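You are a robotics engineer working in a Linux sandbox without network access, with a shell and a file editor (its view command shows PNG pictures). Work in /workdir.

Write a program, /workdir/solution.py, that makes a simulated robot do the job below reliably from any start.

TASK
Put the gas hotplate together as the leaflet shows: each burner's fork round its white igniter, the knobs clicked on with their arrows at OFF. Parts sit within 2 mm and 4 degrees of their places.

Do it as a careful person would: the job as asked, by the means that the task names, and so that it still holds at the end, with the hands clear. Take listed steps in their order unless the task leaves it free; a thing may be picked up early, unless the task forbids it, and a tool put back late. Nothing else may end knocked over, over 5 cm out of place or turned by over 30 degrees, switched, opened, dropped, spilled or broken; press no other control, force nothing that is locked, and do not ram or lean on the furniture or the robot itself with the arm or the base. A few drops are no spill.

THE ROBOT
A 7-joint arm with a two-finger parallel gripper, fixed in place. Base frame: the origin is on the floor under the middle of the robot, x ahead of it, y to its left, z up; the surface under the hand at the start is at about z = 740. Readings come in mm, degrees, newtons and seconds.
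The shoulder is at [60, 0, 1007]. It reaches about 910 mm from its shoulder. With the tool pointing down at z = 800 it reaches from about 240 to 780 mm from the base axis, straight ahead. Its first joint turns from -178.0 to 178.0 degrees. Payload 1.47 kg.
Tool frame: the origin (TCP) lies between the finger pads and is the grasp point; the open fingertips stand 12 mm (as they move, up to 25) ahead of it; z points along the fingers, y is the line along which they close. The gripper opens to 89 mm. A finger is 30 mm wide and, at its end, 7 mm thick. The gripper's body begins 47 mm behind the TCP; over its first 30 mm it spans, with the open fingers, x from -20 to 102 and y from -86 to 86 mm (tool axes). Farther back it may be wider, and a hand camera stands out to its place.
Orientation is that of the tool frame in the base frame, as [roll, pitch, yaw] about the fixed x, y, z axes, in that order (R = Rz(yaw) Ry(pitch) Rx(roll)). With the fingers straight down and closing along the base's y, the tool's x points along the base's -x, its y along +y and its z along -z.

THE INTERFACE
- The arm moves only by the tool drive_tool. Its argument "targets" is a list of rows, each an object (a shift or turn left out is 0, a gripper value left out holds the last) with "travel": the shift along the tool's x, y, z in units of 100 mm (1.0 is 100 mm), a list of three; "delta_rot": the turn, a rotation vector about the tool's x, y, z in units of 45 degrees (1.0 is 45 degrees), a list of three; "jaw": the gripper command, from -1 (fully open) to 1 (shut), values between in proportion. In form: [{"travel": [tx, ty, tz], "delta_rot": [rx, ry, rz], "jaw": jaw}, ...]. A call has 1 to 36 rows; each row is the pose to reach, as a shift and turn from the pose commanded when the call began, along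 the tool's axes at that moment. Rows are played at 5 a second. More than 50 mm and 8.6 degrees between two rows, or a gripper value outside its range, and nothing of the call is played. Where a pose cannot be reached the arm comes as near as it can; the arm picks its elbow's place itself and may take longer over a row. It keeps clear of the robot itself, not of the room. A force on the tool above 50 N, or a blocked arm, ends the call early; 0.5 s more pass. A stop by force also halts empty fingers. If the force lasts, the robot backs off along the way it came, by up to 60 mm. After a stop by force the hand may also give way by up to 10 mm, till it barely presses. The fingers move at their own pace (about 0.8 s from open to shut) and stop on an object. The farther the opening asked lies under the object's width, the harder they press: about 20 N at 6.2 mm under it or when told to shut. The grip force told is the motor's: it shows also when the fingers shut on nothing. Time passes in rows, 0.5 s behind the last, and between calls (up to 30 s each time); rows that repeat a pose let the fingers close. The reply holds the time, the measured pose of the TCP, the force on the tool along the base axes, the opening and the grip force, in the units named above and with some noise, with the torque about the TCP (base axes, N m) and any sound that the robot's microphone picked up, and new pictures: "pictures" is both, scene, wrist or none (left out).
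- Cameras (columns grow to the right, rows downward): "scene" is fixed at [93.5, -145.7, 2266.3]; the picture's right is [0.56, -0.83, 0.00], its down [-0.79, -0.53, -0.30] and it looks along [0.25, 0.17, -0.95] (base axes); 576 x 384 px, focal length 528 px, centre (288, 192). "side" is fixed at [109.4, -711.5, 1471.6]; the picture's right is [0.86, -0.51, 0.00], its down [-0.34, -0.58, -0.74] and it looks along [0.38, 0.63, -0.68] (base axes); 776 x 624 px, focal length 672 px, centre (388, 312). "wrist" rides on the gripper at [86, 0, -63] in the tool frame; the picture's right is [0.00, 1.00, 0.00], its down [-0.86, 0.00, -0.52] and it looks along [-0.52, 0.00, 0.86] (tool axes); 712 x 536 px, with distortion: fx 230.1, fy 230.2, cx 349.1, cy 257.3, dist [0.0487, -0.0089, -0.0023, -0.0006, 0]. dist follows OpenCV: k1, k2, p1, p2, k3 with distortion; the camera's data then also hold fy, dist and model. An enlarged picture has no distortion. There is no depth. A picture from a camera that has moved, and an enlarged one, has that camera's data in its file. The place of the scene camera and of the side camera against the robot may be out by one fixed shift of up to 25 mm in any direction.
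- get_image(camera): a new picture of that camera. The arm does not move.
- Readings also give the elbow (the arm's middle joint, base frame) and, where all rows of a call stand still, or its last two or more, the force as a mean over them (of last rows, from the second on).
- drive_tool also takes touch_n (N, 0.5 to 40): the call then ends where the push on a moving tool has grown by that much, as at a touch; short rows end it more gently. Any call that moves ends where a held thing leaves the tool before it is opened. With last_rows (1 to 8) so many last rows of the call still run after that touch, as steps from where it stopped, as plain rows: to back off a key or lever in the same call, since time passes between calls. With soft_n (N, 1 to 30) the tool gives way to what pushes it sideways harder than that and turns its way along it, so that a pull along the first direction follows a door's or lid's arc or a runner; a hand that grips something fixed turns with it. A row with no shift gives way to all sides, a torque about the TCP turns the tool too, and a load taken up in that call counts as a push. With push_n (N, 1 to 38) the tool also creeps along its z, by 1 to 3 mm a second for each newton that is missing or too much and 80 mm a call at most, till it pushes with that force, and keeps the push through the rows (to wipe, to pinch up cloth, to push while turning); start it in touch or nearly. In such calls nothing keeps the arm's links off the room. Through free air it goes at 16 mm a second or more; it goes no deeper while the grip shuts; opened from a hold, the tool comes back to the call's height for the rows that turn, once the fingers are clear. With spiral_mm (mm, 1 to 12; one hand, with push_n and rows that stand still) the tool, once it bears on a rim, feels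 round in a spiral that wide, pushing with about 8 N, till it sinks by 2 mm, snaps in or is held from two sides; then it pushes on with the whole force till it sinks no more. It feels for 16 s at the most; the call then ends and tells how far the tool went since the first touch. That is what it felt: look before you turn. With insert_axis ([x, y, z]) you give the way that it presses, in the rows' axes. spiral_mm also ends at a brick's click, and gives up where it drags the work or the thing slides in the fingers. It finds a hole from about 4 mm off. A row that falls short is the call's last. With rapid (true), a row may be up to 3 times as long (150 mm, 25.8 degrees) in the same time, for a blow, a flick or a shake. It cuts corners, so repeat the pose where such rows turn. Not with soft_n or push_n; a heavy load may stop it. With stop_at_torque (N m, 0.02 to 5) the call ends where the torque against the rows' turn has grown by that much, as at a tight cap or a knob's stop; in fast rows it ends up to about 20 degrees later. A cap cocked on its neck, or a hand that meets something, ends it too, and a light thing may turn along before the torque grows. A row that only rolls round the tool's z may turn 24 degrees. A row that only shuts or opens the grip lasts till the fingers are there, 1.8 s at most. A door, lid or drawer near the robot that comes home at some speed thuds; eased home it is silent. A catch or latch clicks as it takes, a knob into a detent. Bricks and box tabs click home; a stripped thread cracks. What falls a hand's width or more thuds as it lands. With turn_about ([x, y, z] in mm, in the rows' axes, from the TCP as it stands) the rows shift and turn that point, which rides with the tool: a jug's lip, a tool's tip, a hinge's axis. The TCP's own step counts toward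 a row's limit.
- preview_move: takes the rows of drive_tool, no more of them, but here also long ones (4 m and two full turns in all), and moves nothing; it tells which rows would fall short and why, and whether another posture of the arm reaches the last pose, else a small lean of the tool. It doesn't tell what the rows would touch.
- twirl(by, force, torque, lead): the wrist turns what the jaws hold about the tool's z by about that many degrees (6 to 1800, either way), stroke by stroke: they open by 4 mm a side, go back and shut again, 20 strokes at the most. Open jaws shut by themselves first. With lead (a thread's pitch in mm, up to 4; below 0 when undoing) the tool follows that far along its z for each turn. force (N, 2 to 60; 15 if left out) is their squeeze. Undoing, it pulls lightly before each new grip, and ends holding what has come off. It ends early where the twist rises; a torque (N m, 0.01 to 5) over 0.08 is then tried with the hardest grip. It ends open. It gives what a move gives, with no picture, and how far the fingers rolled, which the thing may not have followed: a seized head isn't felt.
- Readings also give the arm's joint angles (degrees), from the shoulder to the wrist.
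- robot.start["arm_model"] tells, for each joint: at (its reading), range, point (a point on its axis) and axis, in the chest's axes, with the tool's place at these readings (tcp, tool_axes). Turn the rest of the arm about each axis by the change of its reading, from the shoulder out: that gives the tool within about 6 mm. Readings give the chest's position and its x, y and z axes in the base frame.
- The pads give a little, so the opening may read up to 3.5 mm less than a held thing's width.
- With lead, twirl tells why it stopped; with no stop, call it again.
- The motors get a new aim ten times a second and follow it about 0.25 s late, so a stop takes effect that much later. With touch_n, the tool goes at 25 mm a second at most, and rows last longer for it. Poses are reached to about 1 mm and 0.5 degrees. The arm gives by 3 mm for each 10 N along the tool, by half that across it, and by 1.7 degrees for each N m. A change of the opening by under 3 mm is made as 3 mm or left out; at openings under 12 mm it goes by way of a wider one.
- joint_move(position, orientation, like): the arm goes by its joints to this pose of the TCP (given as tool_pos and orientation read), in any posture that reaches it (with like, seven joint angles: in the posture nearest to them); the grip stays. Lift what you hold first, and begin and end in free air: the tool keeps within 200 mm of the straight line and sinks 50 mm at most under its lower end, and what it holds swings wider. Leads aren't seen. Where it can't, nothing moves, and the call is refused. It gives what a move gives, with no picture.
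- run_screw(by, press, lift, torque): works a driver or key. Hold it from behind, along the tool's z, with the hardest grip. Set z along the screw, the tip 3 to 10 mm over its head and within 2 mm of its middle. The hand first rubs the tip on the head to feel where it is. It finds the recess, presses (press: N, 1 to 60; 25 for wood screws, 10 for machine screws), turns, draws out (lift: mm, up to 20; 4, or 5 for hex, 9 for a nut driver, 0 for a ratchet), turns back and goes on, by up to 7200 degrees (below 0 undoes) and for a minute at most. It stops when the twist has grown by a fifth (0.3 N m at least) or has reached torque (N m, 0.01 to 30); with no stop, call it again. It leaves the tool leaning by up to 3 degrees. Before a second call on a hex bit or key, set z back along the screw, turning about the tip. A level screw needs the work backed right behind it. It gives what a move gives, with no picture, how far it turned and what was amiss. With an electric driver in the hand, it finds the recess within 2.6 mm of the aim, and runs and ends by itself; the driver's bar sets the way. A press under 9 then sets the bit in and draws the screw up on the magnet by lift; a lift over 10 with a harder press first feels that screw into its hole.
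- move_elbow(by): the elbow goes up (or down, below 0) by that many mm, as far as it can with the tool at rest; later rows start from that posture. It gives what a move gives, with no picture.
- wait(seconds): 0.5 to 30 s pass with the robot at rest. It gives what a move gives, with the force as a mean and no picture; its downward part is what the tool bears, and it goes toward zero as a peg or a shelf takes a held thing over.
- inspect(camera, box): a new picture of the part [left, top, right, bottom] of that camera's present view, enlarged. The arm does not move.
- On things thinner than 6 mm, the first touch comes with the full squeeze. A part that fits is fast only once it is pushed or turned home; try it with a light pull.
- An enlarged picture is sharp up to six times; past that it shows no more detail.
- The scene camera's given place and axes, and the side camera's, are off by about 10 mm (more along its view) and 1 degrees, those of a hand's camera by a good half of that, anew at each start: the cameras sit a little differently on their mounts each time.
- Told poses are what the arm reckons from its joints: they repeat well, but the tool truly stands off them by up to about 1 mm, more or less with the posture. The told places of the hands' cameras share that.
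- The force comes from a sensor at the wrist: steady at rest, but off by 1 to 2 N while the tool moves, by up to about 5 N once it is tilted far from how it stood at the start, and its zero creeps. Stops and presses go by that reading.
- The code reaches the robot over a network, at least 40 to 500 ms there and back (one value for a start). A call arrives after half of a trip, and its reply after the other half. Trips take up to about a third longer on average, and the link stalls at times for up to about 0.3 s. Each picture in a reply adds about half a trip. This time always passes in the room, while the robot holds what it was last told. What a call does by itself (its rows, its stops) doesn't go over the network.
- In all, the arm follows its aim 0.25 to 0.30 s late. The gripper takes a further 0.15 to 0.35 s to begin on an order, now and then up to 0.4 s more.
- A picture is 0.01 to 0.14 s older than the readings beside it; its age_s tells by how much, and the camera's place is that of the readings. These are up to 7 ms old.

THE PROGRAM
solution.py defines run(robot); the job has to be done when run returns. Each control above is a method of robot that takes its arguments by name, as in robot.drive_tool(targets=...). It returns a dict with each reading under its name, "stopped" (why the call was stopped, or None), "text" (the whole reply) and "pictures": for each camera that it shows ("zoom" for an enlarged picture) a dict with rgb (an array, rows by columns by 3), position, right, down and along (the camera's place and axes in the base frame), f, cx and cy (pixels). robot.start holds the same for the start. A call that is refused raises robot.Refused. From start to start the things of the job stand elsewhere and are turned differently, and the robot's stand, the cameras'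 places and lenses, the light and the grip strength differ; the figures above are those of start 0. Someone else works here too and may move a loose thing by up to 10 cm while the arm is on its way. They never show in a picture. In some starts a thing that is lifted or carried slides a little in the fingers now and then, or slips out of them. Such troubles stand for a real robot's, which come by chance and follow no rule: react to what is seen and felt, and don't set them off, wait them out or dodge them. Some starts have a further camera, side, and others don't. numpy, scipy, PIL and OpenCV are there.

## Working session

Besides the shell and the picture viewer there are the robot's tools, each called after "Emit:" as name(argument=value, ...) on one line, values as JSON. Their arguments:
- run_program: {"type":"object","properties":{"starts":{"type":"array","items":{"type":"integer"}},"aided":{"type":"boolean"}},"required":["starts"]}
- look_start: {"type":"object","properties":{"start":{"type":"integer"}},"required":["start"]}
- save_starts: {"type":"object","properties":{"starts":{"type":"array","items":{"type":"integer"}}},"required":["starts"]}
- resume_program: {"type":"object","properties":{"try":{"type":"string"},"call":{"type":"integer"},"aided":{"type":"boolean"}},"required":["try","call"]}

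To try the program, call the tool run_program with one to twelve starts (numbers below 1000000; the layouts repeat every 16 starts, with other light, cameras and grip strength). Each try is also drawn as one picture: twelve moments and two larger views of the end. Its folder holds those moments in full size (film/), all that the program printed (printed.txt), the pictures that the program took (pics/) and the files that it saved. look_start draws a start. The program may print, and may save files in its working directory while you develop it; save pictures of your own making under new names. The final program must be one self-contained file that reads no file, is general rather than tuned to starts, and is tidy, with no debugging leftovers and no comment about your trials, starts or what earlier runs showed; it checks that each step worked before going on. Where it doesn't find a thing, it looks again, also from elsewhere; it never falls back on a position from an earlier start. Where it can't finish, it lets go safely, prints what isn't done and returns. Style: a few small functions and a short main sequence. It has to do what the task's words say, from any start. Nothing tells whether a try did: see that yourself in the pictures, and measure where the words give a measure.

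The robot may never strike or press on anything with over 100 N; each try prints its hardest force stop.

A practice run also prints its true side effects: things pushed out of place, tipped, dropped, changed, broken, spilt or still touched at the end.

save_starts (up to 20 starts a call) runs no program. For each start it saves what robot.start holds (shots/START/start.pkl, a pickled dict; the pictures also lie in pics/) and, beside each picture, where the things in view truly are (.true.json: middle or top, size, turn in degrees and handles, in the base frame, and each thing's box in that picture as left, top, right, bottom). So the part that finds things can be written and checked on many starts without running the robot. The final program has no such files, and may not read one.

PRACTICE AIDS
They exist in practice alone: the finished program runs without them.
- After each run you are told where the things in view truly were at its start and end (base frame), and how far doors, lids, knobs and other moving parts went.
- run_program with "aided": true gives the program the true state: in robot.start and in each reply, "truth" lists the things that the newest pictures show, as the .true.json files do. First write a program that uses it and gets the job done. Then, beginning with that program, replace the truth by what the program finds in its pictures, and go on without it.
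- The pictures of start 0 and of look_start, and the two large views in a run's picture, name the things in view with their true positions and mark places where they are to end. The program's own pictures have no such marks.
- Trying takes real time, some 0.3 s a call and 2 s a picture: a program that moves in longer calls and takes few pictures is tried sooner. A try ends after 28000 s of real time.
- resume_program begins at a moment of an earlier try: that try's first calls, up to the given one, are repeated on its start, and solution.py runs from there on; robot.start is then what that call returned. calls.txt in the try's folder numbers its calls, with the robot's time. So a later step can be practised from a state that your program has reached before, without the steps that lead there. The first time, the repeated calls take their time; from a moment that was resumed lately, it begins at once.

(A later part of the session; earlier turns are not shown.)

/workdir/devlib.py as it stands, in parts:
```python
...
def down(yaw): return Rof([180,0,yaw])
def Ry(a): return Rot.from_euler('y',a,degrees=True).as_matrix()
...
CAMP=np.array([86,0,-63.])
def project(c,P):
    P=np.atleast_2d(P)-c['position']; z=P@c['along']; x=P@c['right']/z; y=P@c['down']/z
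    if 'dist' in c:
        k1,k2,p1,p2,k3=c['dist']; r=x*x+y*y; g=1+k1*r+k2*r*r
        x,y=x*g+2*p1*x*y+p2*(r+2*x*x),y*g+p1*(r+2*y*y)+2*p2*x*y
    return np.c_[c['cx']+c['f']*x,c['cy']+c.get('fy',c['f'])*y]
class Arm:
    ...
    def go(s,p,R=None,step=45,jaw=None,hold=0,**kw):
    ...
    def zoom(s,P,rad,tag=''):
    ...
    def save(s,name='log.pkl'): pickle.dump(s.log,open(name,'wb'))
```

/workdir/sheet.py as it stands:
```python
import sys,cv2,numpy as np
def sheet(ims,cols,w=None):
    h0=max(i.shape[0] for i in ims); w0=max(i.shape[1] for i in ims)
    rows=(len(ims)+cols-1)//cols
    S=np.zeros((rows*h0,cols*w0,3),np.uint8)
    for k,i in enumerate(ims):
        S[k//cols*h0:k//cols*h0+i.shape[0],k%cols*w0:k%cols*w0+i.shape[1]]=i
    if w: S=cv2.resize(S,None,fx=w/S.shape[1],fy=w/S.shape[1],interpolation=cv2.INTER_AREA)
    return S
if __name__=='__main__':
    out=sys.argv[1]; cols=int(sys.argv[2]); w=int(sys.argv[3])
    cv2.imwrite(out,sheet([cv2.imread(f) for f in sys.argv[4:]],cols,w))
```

View /workdir/v/a.png

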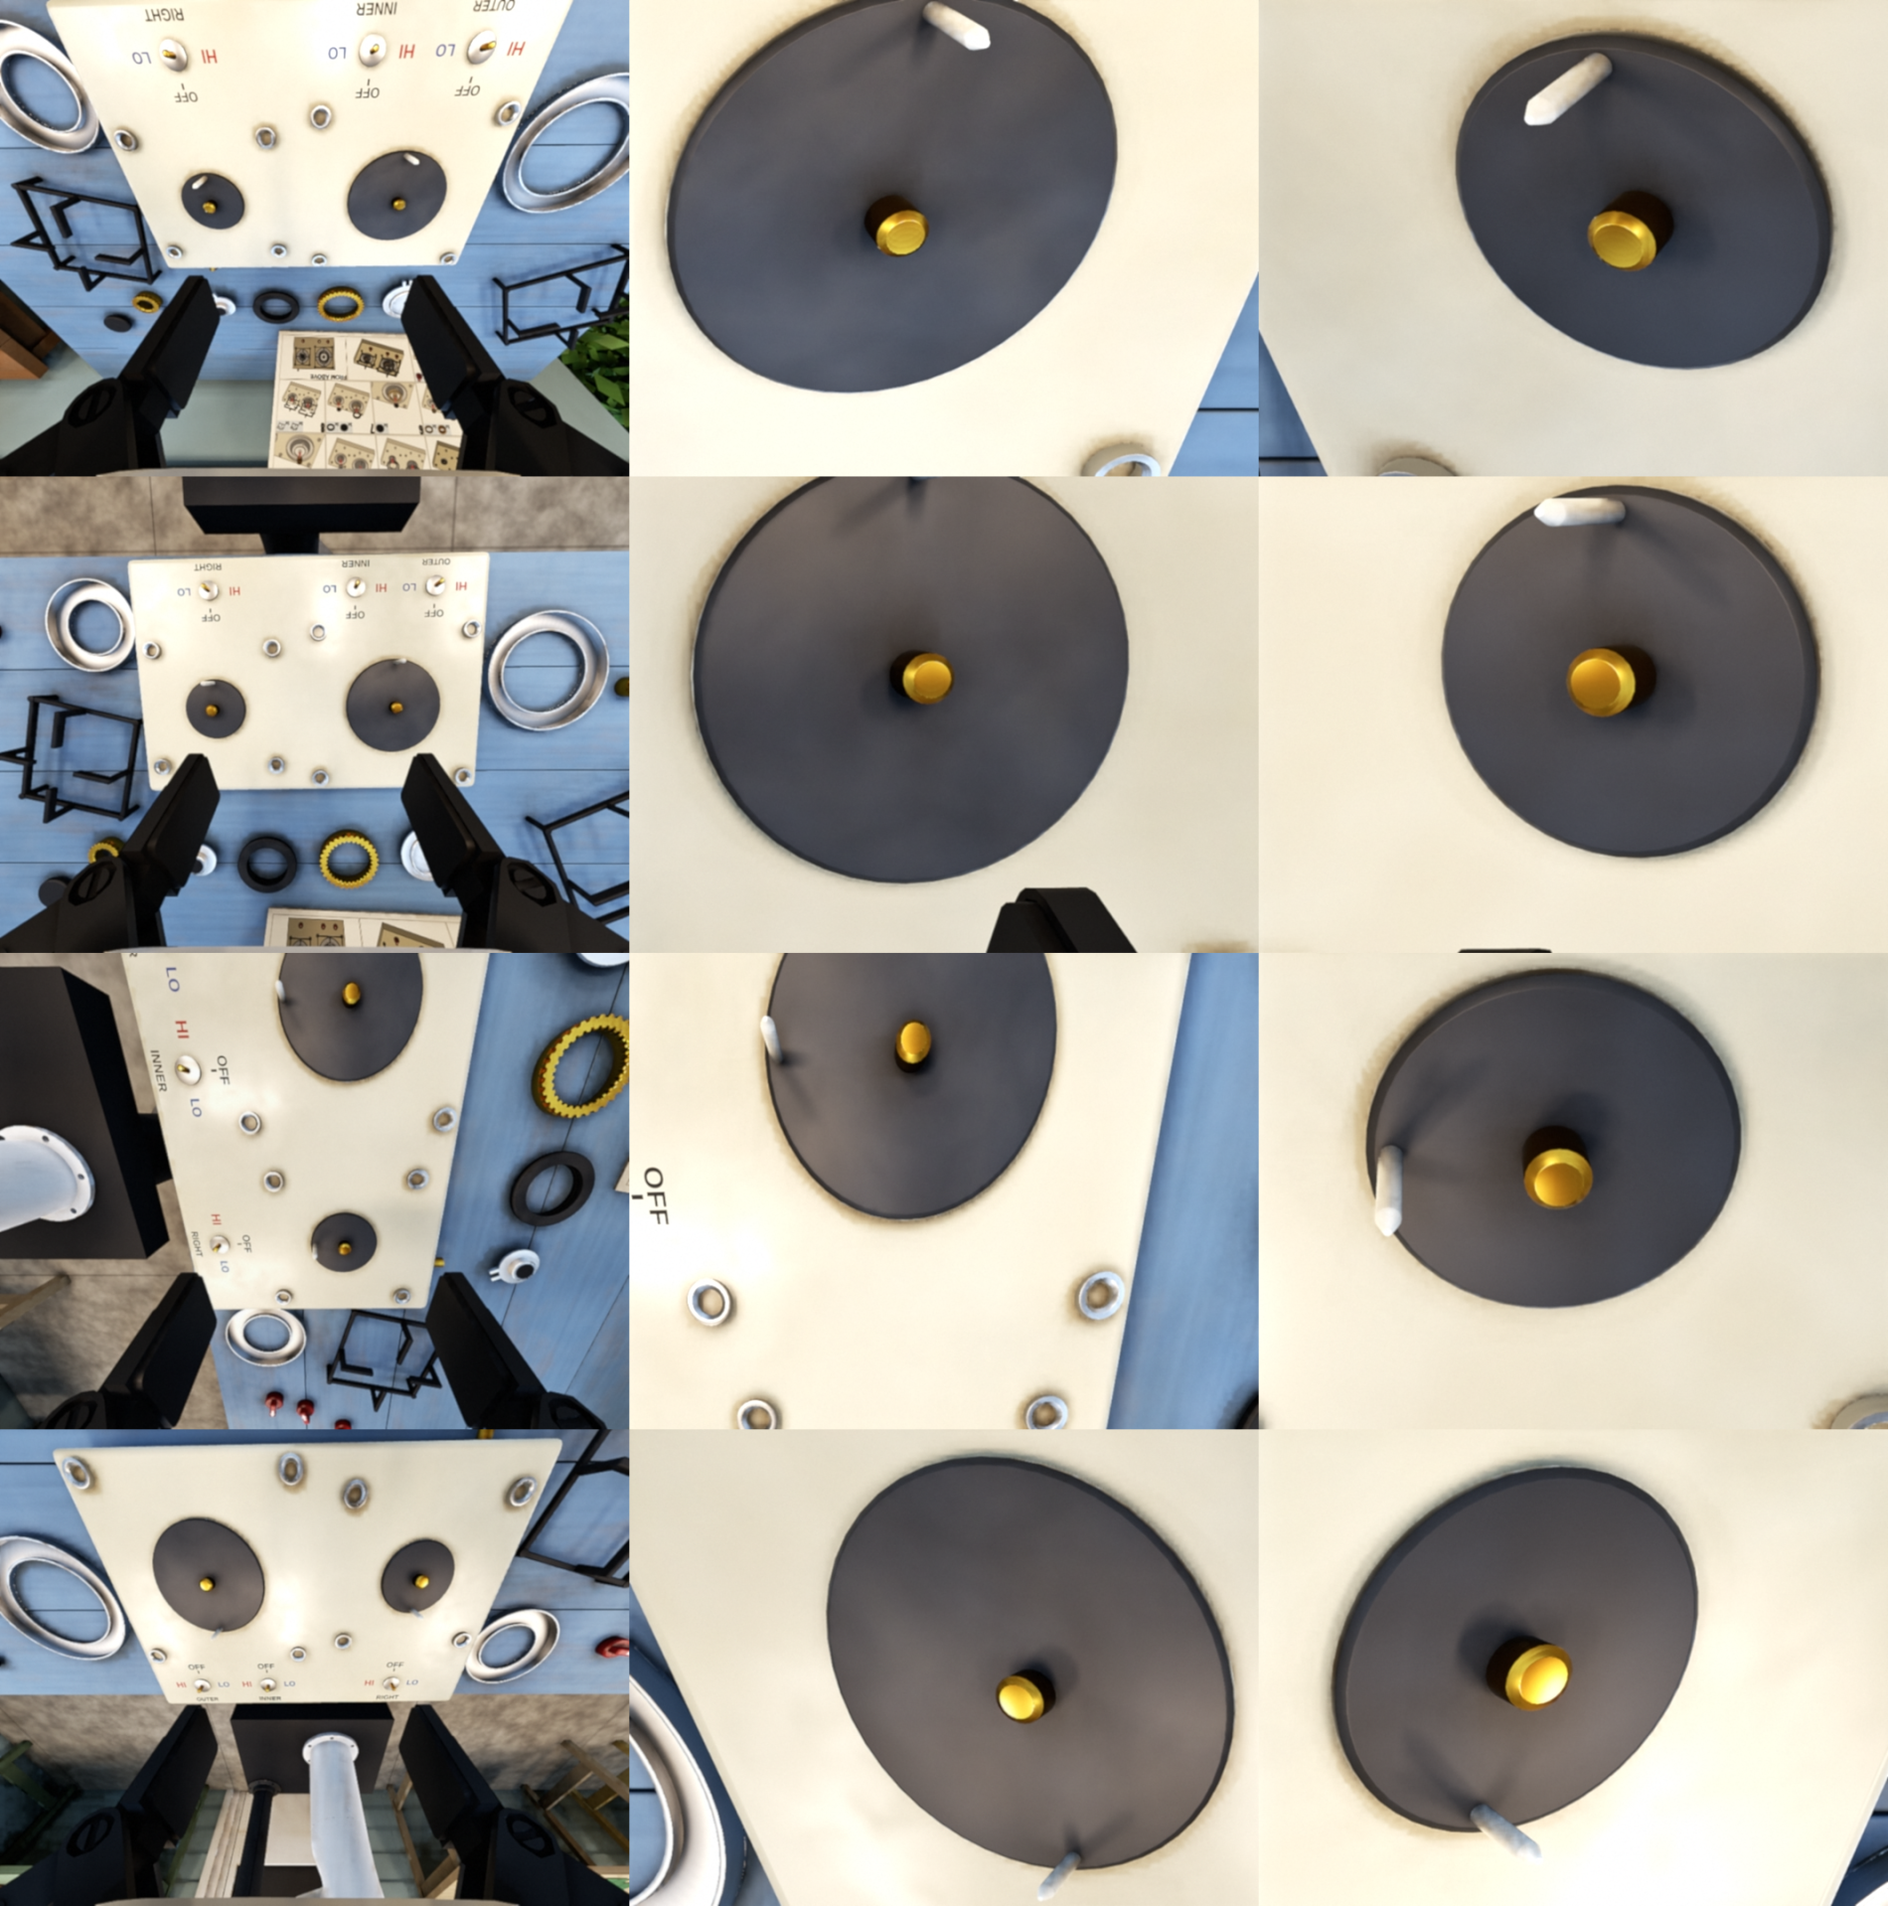

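```bash
cd /workdir; cat > m.py <<'E'
def campose(c,az,tilt):
    R=down(az+180)@Ry(-tilt)
    return np.array(c,float)-R@CAMP,R
def run(robot):
    a=Arm(robot)
    T=robot.start['truth']; G={t['name']:np.array(t['centre']) for t in T}
    big=np.array([478,162,810.]); small=np.array([474,-72,810.])
    stems=[np.array([302,y,808.]) for y in (215,115,-75)]
    socks=[np.array([x,y,805.]) for x in (372,566) for y in (258,64)]
    a.go([330,160,900],down(180),jaw=-1)
    a.go([370,160,870],down(180),jaw=-1)
    for s in stems[:2]: a.zoom(s,25,'stem')
    a.zoom(socks[0],25,'sock'); a.zoom(socks[1],25,'sock'); a.zoom(big,90,'big')
    a.go([370,160,950],down(90))
    a.go([305,90,880],down(90))
    for s in stems: a.zoom(s,25,'stem')
    a.go([400,300,950],down(90))
    p,R=campose([420,420,830],-90,45)
    a.go(p+[0,0,100],R); a.go(p,R,hold=1)
    a.zoom(big,80,'big'); a.zoom(big,25,'big'); a.zoom(big+[-55,0,10],25,'big'); a.zoom(small,45,'small')
    a.zoom(stems[0],20,'stem'); a.zoom(socks[0],15,'sock'); a.zoom(socks[2],15,'sock')
    a.go(p+[0,0,100],R)
    # low views of the far row, from the left
    p,R=campose([560,400,810],-60,42)
    a.go(p+[0,0,120],R); a.go(p+[0,0,50],R,hold=1)
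    for n in ['large burner body','large flame ring','black ring cap']: a.zoom(G[n],65,n)
    a.go(p+[0,0,130],R)
    p,R=campose([330,340,810],70,42)
    a.go([400,400,980],down(170)); a.go([400,400,980],down(-175)); 
    p,R=campose([300,380,815],25,42)
    a.go(p+[0,0,120],R); a.go(p,R,hold=1)
    for n,r in [('inner flame crown',25),('inner burner disc',25),('large drip ring',100),('large grate',130),('large burner body',60)]: a.zoom(G[n],r,n)
    a.go(p+[0,0,140],R)
    a.go([400,100,1000],down(180)); a.go([400,-200,1000],down(150))
    p,R=campose([300,-250,815],-40,42)
    a.go(p+[0,0,140],R); a.go(p+[0,0,20],R,hold=1)
    T=a.r.get_image(camera='scene')['truth']
    for t in T:
        if t['name'] in ('red gas knob','small grate','small flame ring','small burner disc'): a.zoom(t['centre'],t['size'][0]*.7,t['name'])
    a.go(p+[0,0,140],R)
    p,R=campose([640,-480,815],70,40)
    a.go([450,-300,1000],down(180))
    for n in ['small burner body','small drip ring']:
        pass
    a.save()
E
cat devlib.py m.py > solution.py
```

```text
(no output)
```

Emit:
run_program(starts=[1], aided=true)

```text
start 1: the program ran to its end; ended at 48 s after 52 calls; force stops 0; side effects: none; picture: runs/007_start1/film.png
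truly, at the start (base frame, mm): hotplate base middle [428.0, 54.0, 789.0], turned -89.0 degrees; large drip ring middle [409.0, 417.0, 747.0], turned -94.0 degrees; large burner body middle [698.0, 254.0, 756.0], turned -77.0 degrees; large flame ring middle [723.0, 119.0, 748.0], turned -89.0 degrees; black ring cap middle [734.0, -20.0, 747.0], turned -3.0 degrees; inner flame crown middle [432.0, 553.0, 750.0], turned -74.0 degrees; inner burner disc middle [317.0, 598.0, 747.0], turned 27.0 degrees; large grate middle [701.0, 552.0, 774.0], turned -155.0 degrees; small drip ring middle [337.0, -276.0, 747.0], turned -91.0 degrees; small burner body middle [712.0, -134.0, 755.0], turned -66.0 degrees; small flame ring middle [715.0, -294.0, 748.0], turned -69.0 degrees; small burner disc middle [789.0, -393.0, 747.0], turned -169.0 degrees; small grate middle [539.0, -300.0, 774.0], turned -104.0 degrees; red gas knob middle [338.0, -448.0, 754.0], turned 173.0 degrees; red gas knob middle [476.0, -533.0, 754.0], turned 39.0 degrees; red gas knob middle [399.0, -471.0, 754.0], turned 15.0 degrees
truly, at the end (base frame, mm): hotplate base middle [428.0, 54.0, 789.0], turned -89.0 degrees; large drip ring middle [409.0, 417.0, 747.0], turned -94.0 degrees; large burner body middle [698.0, 254.0, 756.0], turned -77.0 degrees; large flame ring middle [723.0, 119.0, 748.0], turned -89.0 degrees; black ring cap middle [734.0, -20.0, 747.0], turned -3.0 degrees; inner flame crown middle [432.0, 553.0, 750.0], turned -74.0 degrees; inner burner disc middle [317.0, 598.0, 747.0], turned 27.0 degrees; large grate middle [701.0, 552.0, 774.0], turned -155.0 degrees; small drip ring middle [337.0, -276.0, 747.0], turned -91.0 degrees; small burner body middle [712.0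, -134.0, 755.0], turned -66.0 degrees; small flame ring middle [715.0, -294.0, 748.0], turned -69.0 degrees; small burner disc middle [789.0, -393.0, 747.0], turned -169.0 degrees; small grate middle [539.0, -300.0, 774.0], turned -104.0 degrees; red gas knob middle [338.0, -448.0, 754.0], turned 173.0 degrees; red gas knob middle [476.0, -533.0, 754.0], turned 39.0 degrees; red gas knob middle [399.0, -471.0, 754.0], turned 15.0 degrees
, -33.2] 13.0
go [420.  314.6 846.3] -> [420.2, 314.7, 846.3] [-180.0, 45.0, 89.8] None [] F [-1.2, -0.4, 1.9] w 88.7 [52.4, 38.7, 1.8, 86.6, -25.5, 93.6, -28.1] 14.6
go [420.  314.6 946.3] -> [419.7, 313.9, 945.6] [-179.9, 45.0, 90.0] None [] F [-0.9, -0.8, 1.5] w 88.7 [54.8, 32.1, -0.6, 80.9, -24.9, 104.6, -33.8] 17.5
go [613.  308.1 940.7] -> [613.5, 307.7, 940.8] [179.9, 42.1, 119.8] None [] F [-0.8, -0.6, 1.7] w 88.7 [43.8, 40.9, -0.9, 70.0, -40.6, 82.9, -66.4] 19.4
go [613.  308.1 870.7] -> [613.1, 307.0, 870.1] [179.9, 42.2, 119.8] None [] F [-1.2, -0.8, 1.9] w 88.7 [43.4, 44.8, -1.0, 74.5, -41.7, 76.3, -61.1] 20.7
go [613.  308.1 950.7] -> [613.0, 308.0, 950.9] [179.8, 42.1, 119.8] None [] F [-1.1, -0.4, 2.1] w 88.7 [43.7, 40.4, -0.6, 69.3, -40.6, 83.8, -67.1] 22.6
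go [400 400 980] -> [400.1, 399.5, 980.1] [179.9, 0.1, 170.0] None [] F [0.0, 0.2, -0.2] w 88.7 [31.4, 10.4, 19.8, 102.7, -3.9, 67.4, -117.6] 25.1
go [400 400 980] -> [399.8, 400.0, 979.2] [179.9, 0.1, -174.9] None [] F [-0.1, 0.2, 0.1] w 88.7 [30.2, 10.7, 21.2, 102.7, -4.1, 67.4, -132.5] 26.2
go [396.1 424.8 945.7] -> [396.4, 424.7, 945.3] [179.7, 42.0, -155.2] None [] F [0.2, -0.6, 0.4] w 88.7 [31.3, -0.1, 21.6, 132.9, -65.3, 20.0, -94.5] 28.1
go [396.1 424.8 825.7] -> [396.0, 425.0, 825.2] [179.8, 41.9, -155.2] None [] F [0.3, -0.4, 0.3] w 88.7 [33.4, 17.4, 19.8, 129.0, -102.8, 23.0, -58.8] 29.7
go [396.1 424.8 965.7] -> [395.7, 424.2, 965.4] [179.8, 41.9, -155.1] None [] F [0.7, -0.2, 0.0] w 88.7 [31.1, -2.7, 22.2, 132.9, -57.8, 20.9, -101.4] 32.4
go [ 400  100 1000] -> [399.5, 99.7, 999.9] [179.8, 0.0, 180.0] None [] F [0.2, 0.2, -0.2] w 88.7 [33.7, -24.7, -15.0, 134.6, -6.5, 69.4, -157.7] 34.9
go [ 400 -200 1000] -> [399.9, -198.7, 1000.1] [-179.7, -0.2, 150.1] None [] F [-0.1, 0.0, 0.1] w 88.7 [15.6, -21.1, -40.3, 127.1, -14.6, 70.1, -167.7] 37.8
go [ 381.3 -318.2  965.7] -> [381.5, -317.7, 965.7] [-179.9, 41.9, 139.9] None [] F [-0.9, -0.7, 1.8] w 88.7 [-12.7, -24.8, -41.5, 154.5, -53.4, 5.9, -145.8] 40.5
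go [ 381.3 -318.2  845.7] -> [381.1, -318.4, 846.6] [-179.7, 42.1, 140.3] None [] F [-0.9, -0.9, 2.6] w 88.7 [-48.0, 5.2, -3.0, 161.4, -15.5, -29.1, -174.6] 42.5
go [ 381.3 -318.2  965.7] -> [380.4, -318.8, 965.9] [-179.8, 42.0, 140.2] None [] F [-0.7, -0.9, 1.9] w 88.7 [-18.3, -23.5, -35.6, 155.9, -44.0, 3.5, -153.8] 45.5
go [ 450 -300 1000] -> [450.1, -300.0, 1000.0] [179.8, -0.2, 179.9] None [] F [-0.1, 0.3, -0.2] w 88.7 [75.4, -66.0, -71.1, 102.2, -61.8, 101.9, -175.3] 47.8
```

```bash
cd /workdir; python3 - <<'E'
import cv2,glob,pickle
from sheet import sheet
L=pickle.load(open('runs/007_start1/log.pkl','rb'))
ims=[l['pic']['rgb'][...,::-1] for l in L]
print([(i,l['tag']) for i,l in enumerate(L)])
cv2.imwrite('v/a.png',sheet(ims[0:15],4,2000))
cv2.imwrite('v/b.png',sheet(ims[15:],4,2000))
E
```

```text
[(0, 'stem'), (1, 'stem'), (2, 'sock'), (3, 'sock'), (4, 'big'), (5, 'stem'), (6, 'stem'), (7, 'stem'), (8, 'big'), (9, 'big'), (10, 'big'), (11, 'small'), (12, 'stem'), (13, 'sock'), (14, 'sock'), (15, 'large burner body'), (16, 'large flame ring'), (17, 'black ring cap'), (18, 'inner flame crown'), (19, 'inner burner disc'), (20, 'large drip ring'), (21, 'large grate'), (22, 'large burner body'), (23, 'small flame ring'), (24, 'small burner disc'), (25, 'small grate'), (26, 'red gas knob'), (27, 'red gas knob'), (28, 'red gas knob')]
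```

View /workdir/v/a.png

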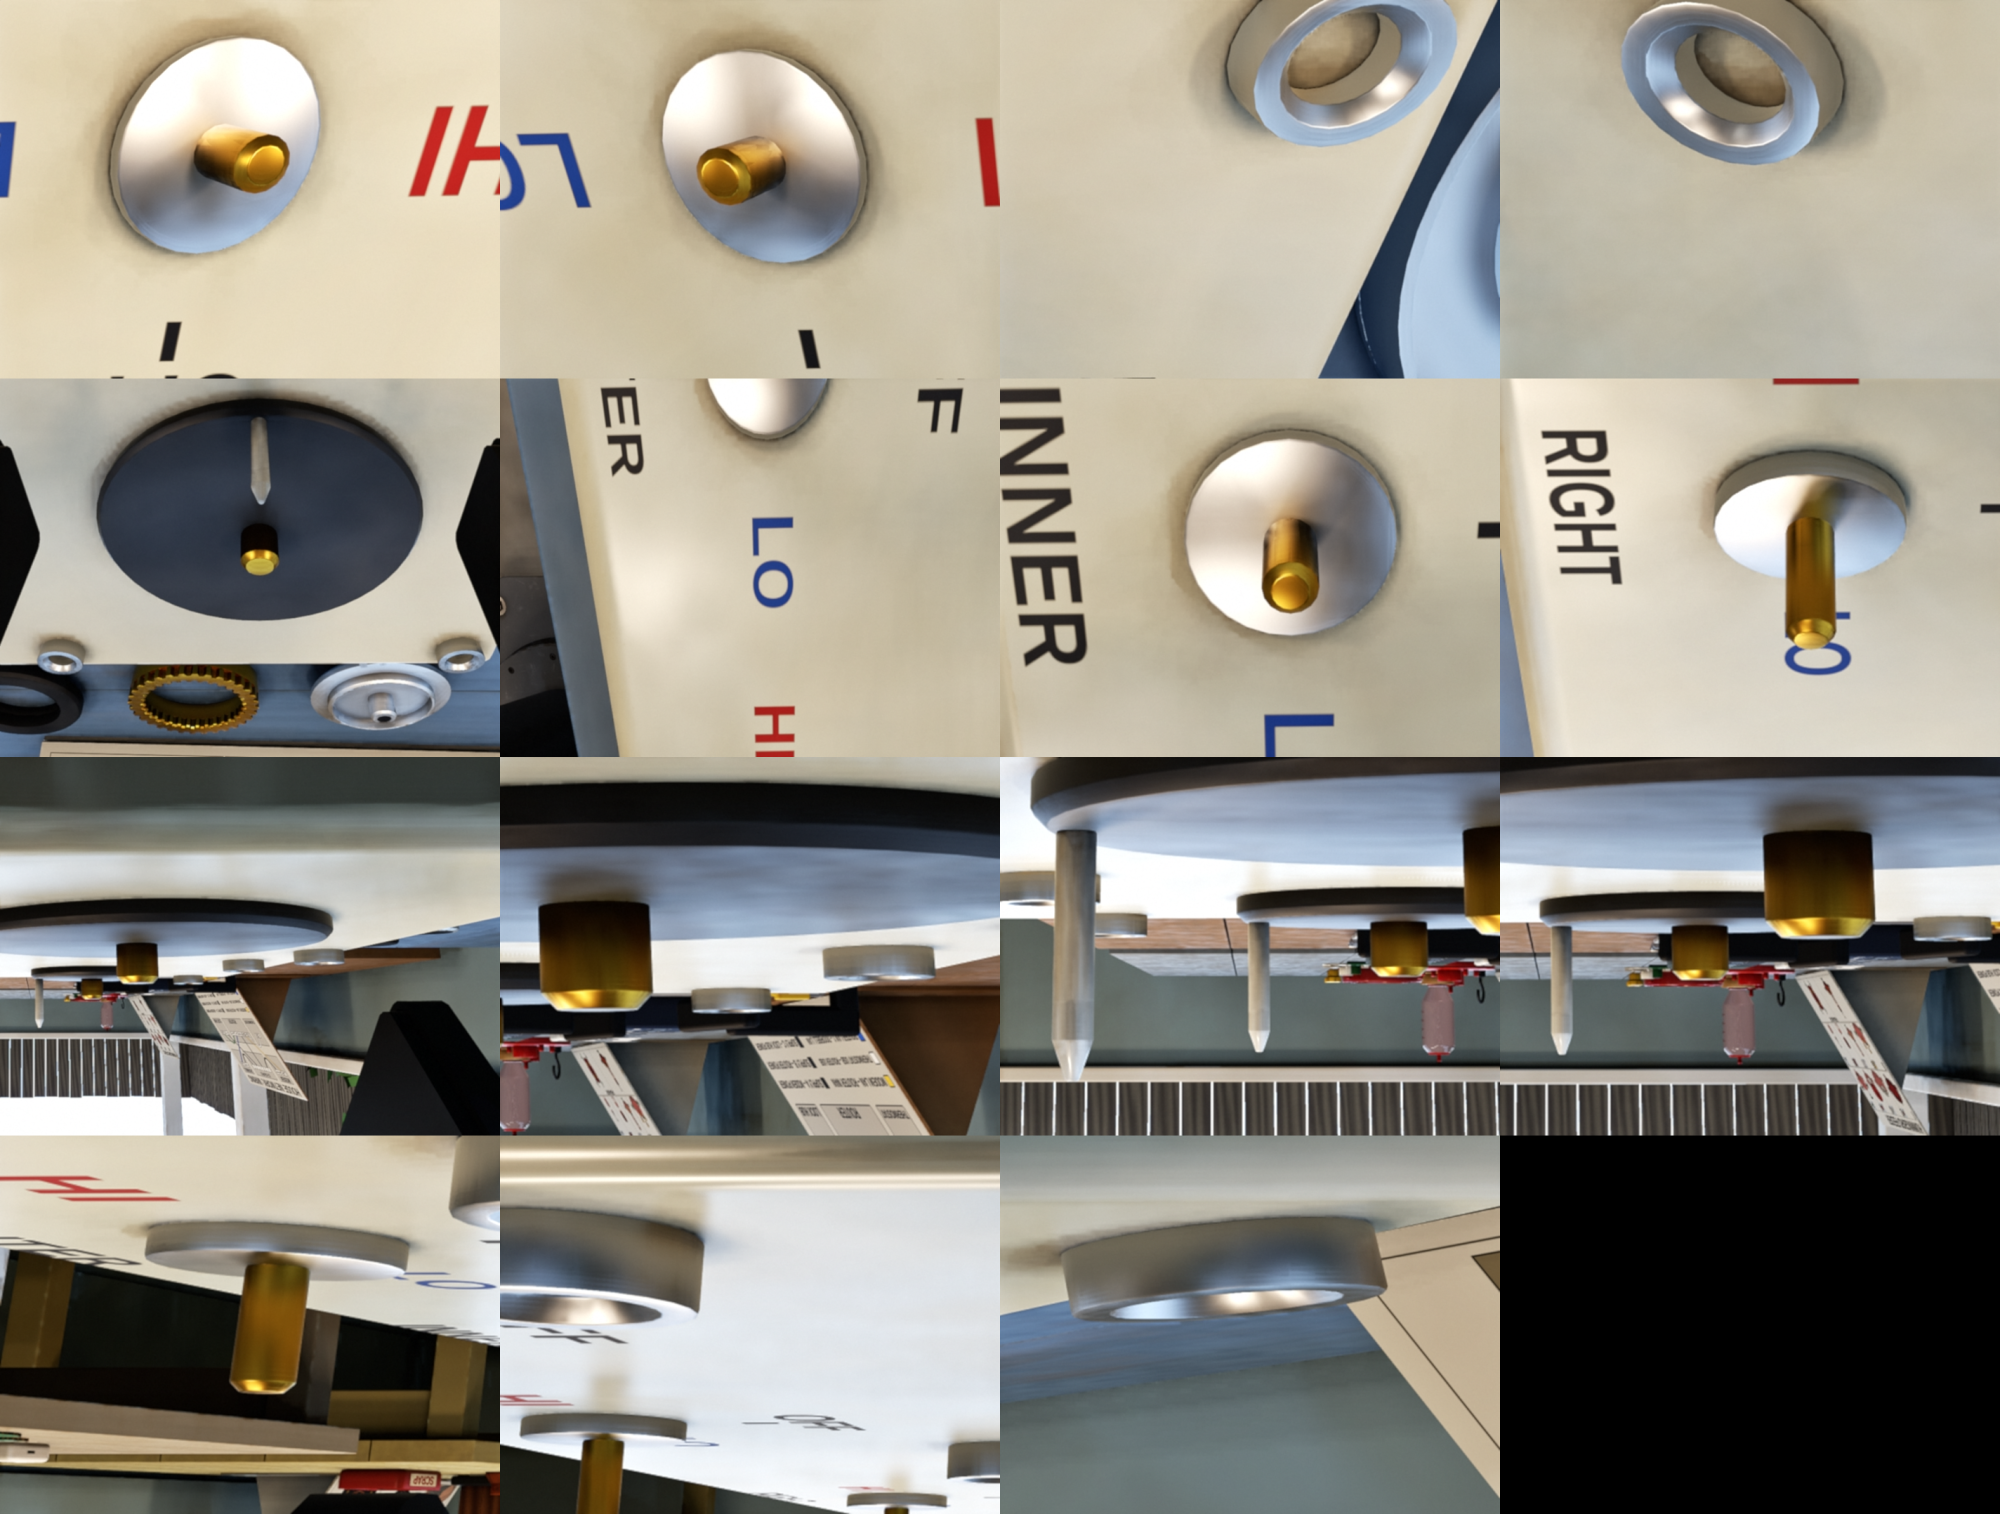

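View /workdir/v/b.png

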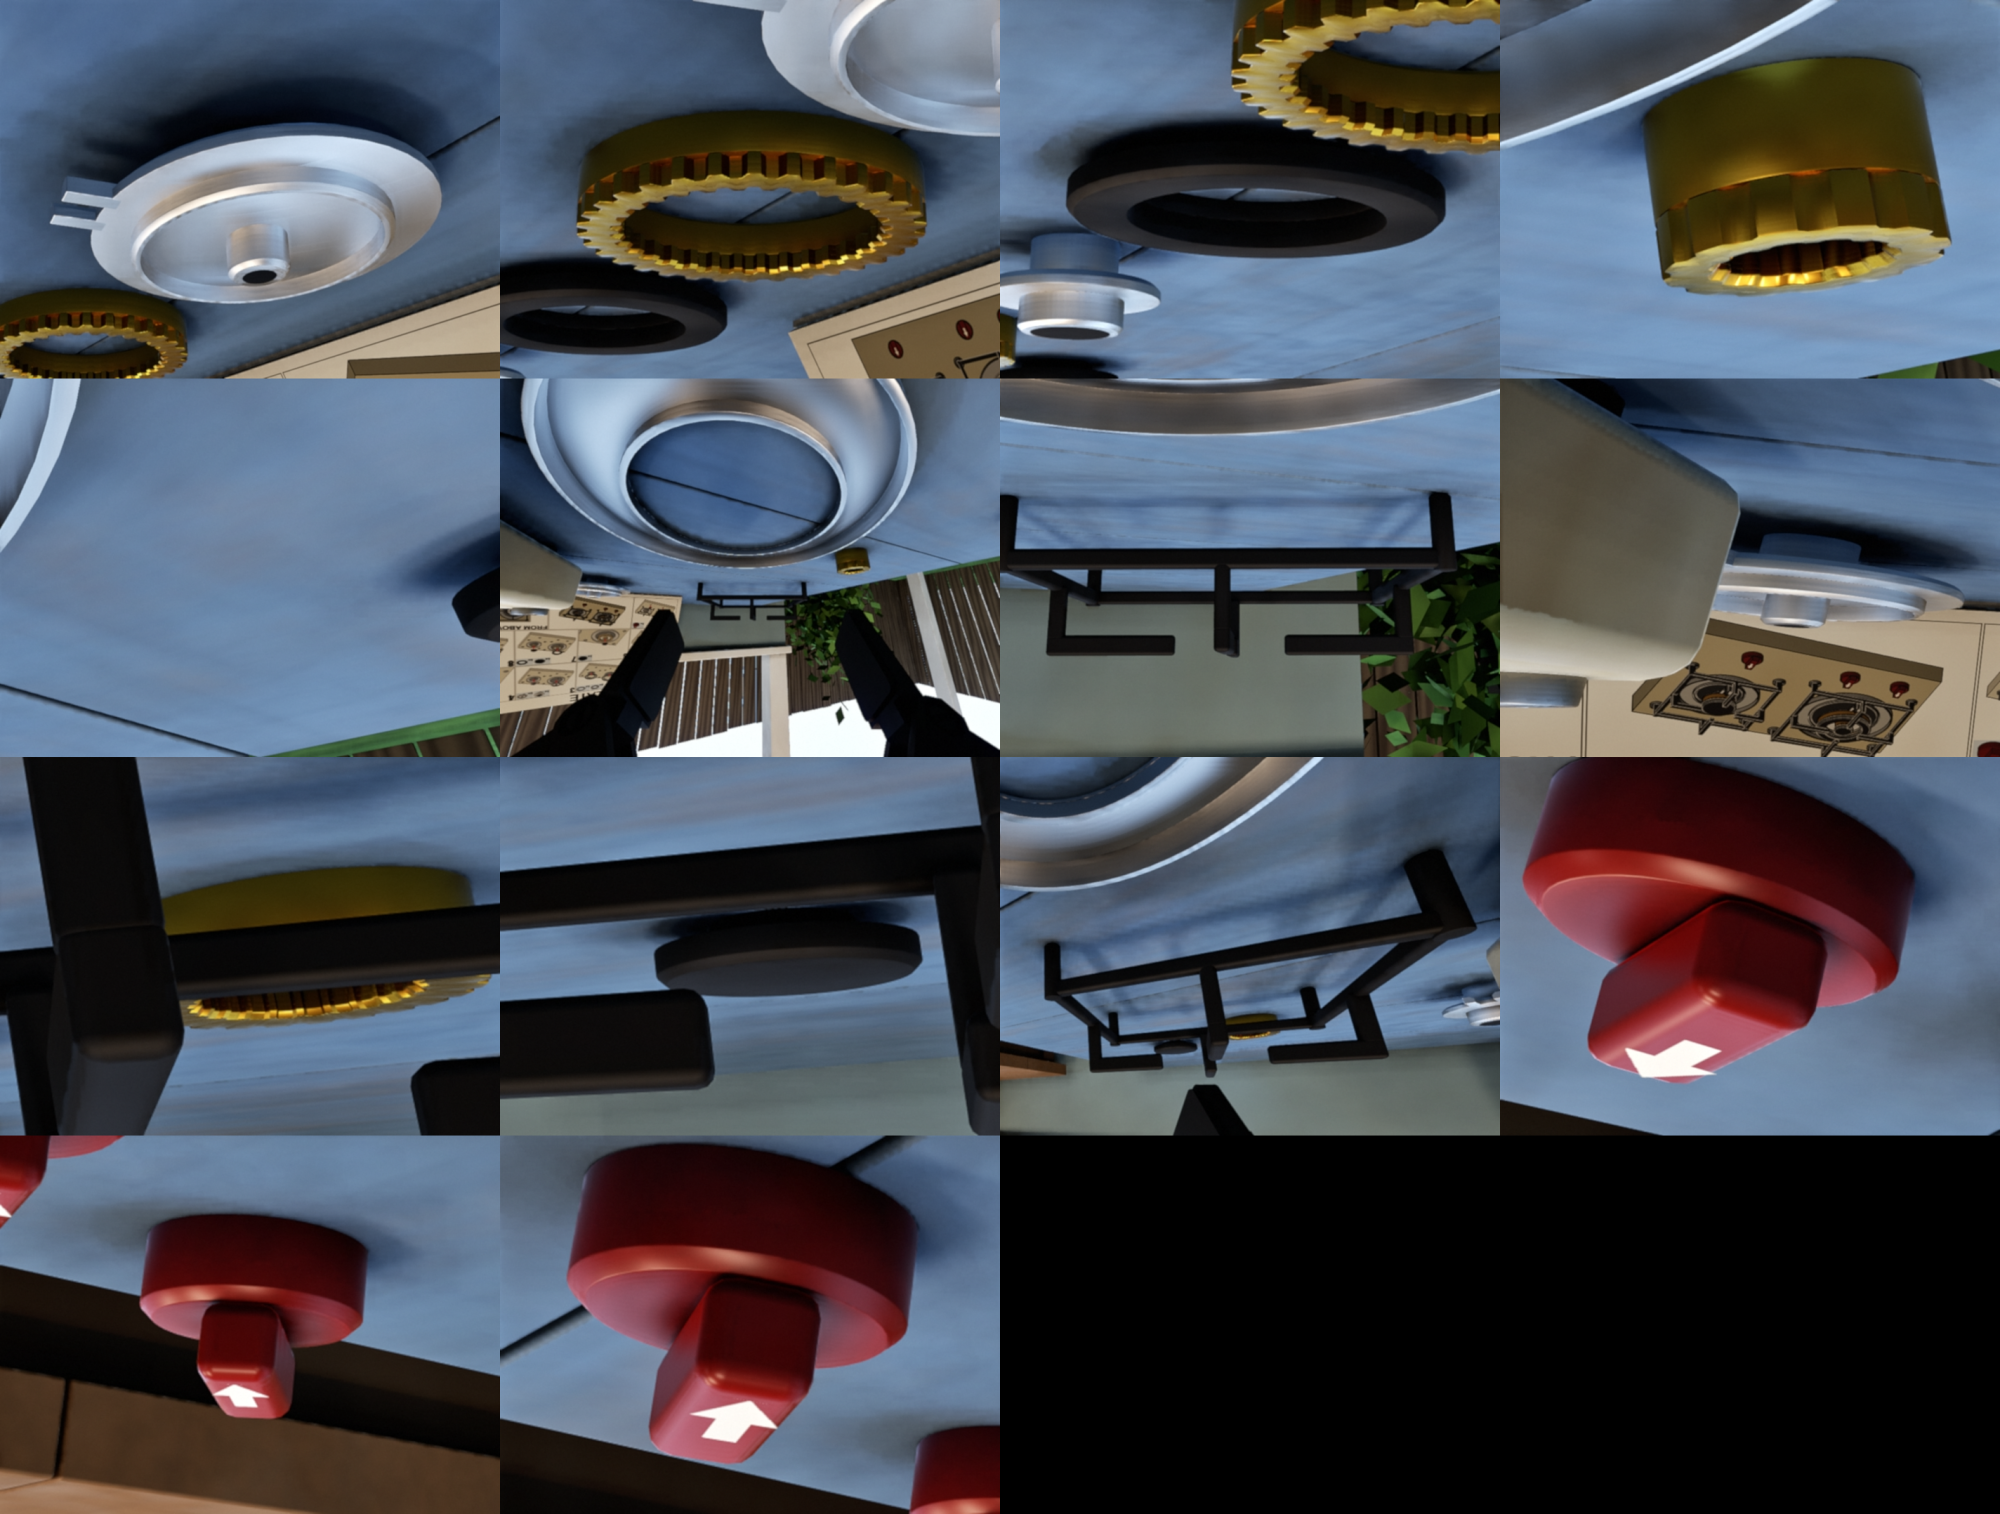

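```bash
cd /workdir; cat > geo.py <<'E'
import numpy as np, cv2, pickle
from scipy.spatial.transform import Rotation as Rot
from scipy.optimize import least_squares
from scipy import ndimage as ndi
from sheet import sheet
def H(v):
    T=np.eye(4); T[:3,3]=v[:3]; T[:3,:3]=Rot.from_rotvec(v[3:6],degrees=True).as_matrix(); return T
def tf(T,P): return P@T[:3,:3].T+T[:3,3]
class V:
    def __init__(s,p,tag=''):
        s.tag=tag; s.rgb=p['rgb']; s.f=p['f']; s.cx=p['cx']; s.cy=p['cy']
        s.C=np.eye(4); s.C[:3,:3]=Rot.from_matrix(np.c_[p['right'],p['down'],p['along']]).as_matrix(); s.C[:3,3]=p['position']
        s.im=cv2.GaussianBlur(s.rgb.astype(np.float32),(0,0),1.0)
    def proj(s,P,D):
        q=tf(np.linalg.inv(s.C@D),np.atleast_2d(P)); return np.c_[s.cx+s.f*q[:,0]/q[:,2],s.cy+s.f*q[:,1]/q[:,2]]
    def eye(s,D): return (s.C@D)[:3,3]
    def ray(s,uv,D):
        uv=np.atleast_2d(uv); return np.c_[(uv[:,0]-s.cx)/s.f,(uv[:,1]-s.cy)/s.f,np.ones(len(uv))]@(s.C@D)[:3,:3].T
    def onz(s,uv,z,D):
        r=s.ray(uv,D); e=s.eye(D); return e+r*((z-e[2])/r[:,2:])
def load(f): return [V(l['pic'],l['tag']) for l in pickle.load(open(f,'rb'))]
def edges(v,uv,n,reach):
    t=np.arange(-reach,reach+.01,.5); Q=uv[:,None]+n[:,None]*t[None,:,None]
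    s=cv2.remap(v.im,Q[...,0].astype(np.float32),Q[...,1].astype(np.float32),cv2.INTER_LINEAR)
    g=np.linalg.norm(s[:,2:]-s[:,:-2],axis=2); k=np.clip(g.argmax(1),1,g.shape[1]-2); i=np.arange(len(g))
    a,b,c=g[i,k-1],g[i,k],g[i,k+1]; off=t[k+1]+.25*np.clip((a-c)/(a-2*b+c-1e-6),-2,2)
    h,w=v.im.shape[:2]; ok=(Q[:,[0,-1],0].min(1)>2)&(Q[:,[0,-1],0].max(1)<w-3)&(Q[:,[0,-1],1].min(1)>2)&(Q[:,[0,-1],1].max(1)<h-3)&(b>3)&(b>=a)&(b>=c)
    return off,b,ok
def circ(c,r,n=120):
    a=np.arange(n)*2*np.pi/n; return np.c_[c[0]+r*np.cos(a),c[1]+r*np.sin(a),np.full(n,c[2])]
def outline(eye,c,prof,hole=False,n=120):
    """visible mask for each circle of prof [(r,z)]"""
    M=[]
    for i,(r,z) in enumerate(prof):
        P=circ([c[0],c[1],c[2]+z],r,n); m=np.ones(n,bool)
        for j,(r2,z2) in enumerate(prof):
            if j==i: continue
            Q=eye+(P-eye)*((c[2]+z2-eye[2])/(P[:,2:]-eye[2])); rr=np.hypot(Q[:,0]-c[0],Q[:,1]-c[1])
            m&=(rr<r2) if hole else (rr>r2)
        M.append(m)
    return M
def fit(model,x0,views,D=None,reaches=(30,12,5,3),fix=(),verbose=True):
    """model(x,eye)->list of (points (closed curve samples), tangents-shifted points, mask); x dict; 'D' in x optional"""
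    keys=[k for k in x0 if k not in fix]; x=dict(x0)
    def un(p):
        y=dict(x); i=0
        for k in keys:
            n=np.size(x0[k]); y[k]=p[i:i+n] if np.ndim(x0[k]) else p[i]; i+=n
        return y
    Dof=lambda y:H(y['D']) if 'D' in y else D
    for reach in reaches:
        obs=[]
        for v in views:
            P,P2,m=model(x,v); uv=v.proj(P,Dof(x)); t=v.proj(P2,Dof(x))-uv; t/=np.linalg.norm(t,axis=1,keepdims=True); n=np.c_[t[:,1],-t[:,0]]
            off,g,ok=edges(v,uv,n,reach); m=m&ok; obs.append((m,(uv+n*off[:,None])[m],n[m]))
        def res(p):
            y=un(p); r=[((v.proj(model(y,v)[0][m],Dof(y))-q)*n).sum(1) for v,(m,q,n) in zip(views,obs)]
            return np.concatenate(r+[(p-p0)*.3])
        p0=np.concatenate([np.ravel(x[k]) for k in keys]).astype(float)
        s=least_squares(res,p0,loss='cauchy',f_scale=max(.6,reach/5),x_scale='jac',max_nfev=25); x=un(s.x)
    if verbose:
        r=s.fun[:-len(p0)]; print('n',len(r),'med',np.median(abs(r)).round(2),{k:np.round(x[k],2).tolist() for k in x})
    return x,obs
def draw(v,P,D,col=(0,255,0),im=None):
    im=v.rgb[...,::-1].copy() if im is None else im
    for u in v.proj(P,D):
        if abs(u).max()<5000: cv2.circle(im,(int(round(u[0]*16)),int(round(u[1]*16))),12,col,-1,cv2.LINE_AA,4)
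    return im
def rings(c,prof,eye,hole=False,n=120,vis=True):
    M=outline(eye,c,prof,hole,n) if vis else [np.ones(n,bool)]*len(prof)
    P=np.vstack([circ([c[0],c[1],c[2]+z],r,n) for r,z in prof]); d=P[:,:2]-np.array(c[:2])
    return P,P+np.c_[-d[:,1],d[:,0],0*d[:,0]]*1e-3,np.concatenate(M)
def cat(*L): return tuple(np.concatenate(x) for x in zip(*L))
def rect(v,D,c,z,size,res=.25):
    n=int(size/res); g=(np.arange(n)-n/2)*res; X,Y=np.meshgrid(c[0]+g,c[1]-g)
    uv=v.proj(np.c_[X.ravel(),Y.ravel(),np.full(X.size,z)],D).astype(np.float32).reshape(n,n,2)
    return cv2.remap(v.rgb[...,::-1].copy(),uv[...,0],uv[...,1],cv2.INTER_LINEAR)
E
cat > t1.py <<'E'
from geo import *
L=[v for v in load('runs/006_start1/log.pkl') if v.tag!='base']
I=np.eye(4)
for v in L:
    g=v.im.mean(2); m=(g<140).astype(np.uint8); m=cv2.morphologyEx(m,cv2.MORPH_OPEN,np.ones((7,7)))
    cs,_=cv2.findContours(m,cv2.RETR_EXTERNAL,cv2.CHAIN_APPROX_NONE); c=max(cs,key=cv2.contourArea)[:,0].astype(float)
    P=v.onz(c,803,I); (x,y),r=cv2.minEnclosingCircle(P[:,:2].astype(np.float32)); print(v.tag,round(x,1),round(y,1),round(r,1))
E
python3 t1.py
```

```text
big 450.4 169.0 64.8
small 453.9 -70.5 42.2
big 450.8 169.3 65.4
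small 454.6 -71.0 41.7
big 452.8 172.0 65.3
small 455.9 -68.3 42.0
big 456.1 172.6 64.5
small 459.9 -67.9 42.1
big -69.2 -102.1 437.1
small 463.8 -69.5 42.0
big 458.3 164.8 65.0
small 463.7 -74.8 41.9
big 457.9 165.1 64.9
small 461.6 -75.5 42.8
big 457.1 161.4 64.3
small 461.9 -78.2 42.5
big 453.3 162.0 64.7
small 456.6 -77.6 42.7
```

```bash
cd /workdir; cat > t1.py <<'E'
from geo import *
L=[v for v in load('runs/006_start1/log.pkl') if v.tag!='base']
del L[8]
def model(x,v):
    c=np.r_[x['cb'] if v.tag=='big' else x['cs'],x['z']]; r=x['rb'] if v.tag=='big' else x['rs']
    return rings(c,[(r,0.),(r,x['h']-x['ch']),(r-x['ch'],x['h'])],v.eye(H(x['D'])))
x=dict(D=np.zeros(6),cb=np.array([455.,166]),cs=np.array([459.,-73]),z=799.,rb=63.,rs=41.,h=5.,ch=1.2)
x,obs=fit(model,x,L,reaches=(70,50,30,12),fix=('h','ch'))
x,obs=fit(model,x,L,reaches=(8,4,3),fix=())
pickle.dump(x,open('cal1.pkl','wb'))
print(np.hypot(*(x['cb']-x['cs'])),np.degrees(np.arctan2(*(x['cb']-x['cs'])[::-1])))
D=H(x['D']); ims=[]
for v,(m,q,n) in zip(L,obs):
    P=model(x,v)[0]; ims.append(draw(v,P[m],D))
    r=((v.proj(P[m],D)-q)*n).sum(1); A=np.linalg.lstsq(n[abs(r)<3],r[abs(r)<3],rcond=None)[0]; print(v.tag,len(r),np.round(A/v.f*np.linalg.norm(v.eye(D)-P[0]),2))
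cv2.imwrite('v/a.png',sheet(ims[:6],3,2000))
E
time python3 t1.py
```

```text
n 1865 med 0.55 {'D': [0.41, 1.71, 8.32, -0.19, -0.46, 0.14], 'cb': [454.42, 164.58], 'cs': [457.24, -70.24], 'z': 800.86, 'rb': 61.67, 'rs': 39.65, 'h': 5.0, 'ch': 1.2}
n 1830 med 0.5 {'D': [0.48, 1.73, 8.36, -0.18, -0.47, 0.17], 'cb': [454.49, 164.66], 'cs': [457.16, -70.33], 'z': 800.7, 'rb': 61.73, 'rs': 39.69, 'h': 4.96, 'ch': 1.24}
235.0003136216206 90.64980830386413
big 107 [ 0.05 -0.34]
small 103 [-0.12 -0.25]
big 101 [0.23 0.31]
small 112 [0.04 0.31]
big 119 [-0.1   0.09]
small 120 [-0.07  0.12]
big 81 [ 0.05 -0.  ]
small 118 [ 0.06 -0.02]
small 114 [-0.4   0.03]
big 120 [ 0.   -0.01]
small 121 [0.06 0.09]
big 118 [ 0.06 -0.32]
small 113 [-0.15 -0.14]
big 120 [-0.06  0.19]
small 80 [-0.21  0.52]
big 106 [ 0.11 -0.1 ]
small 77 [0.2 0. ]
real	0m3.677s
user	0m6.339s
sys	0m0.140s
```

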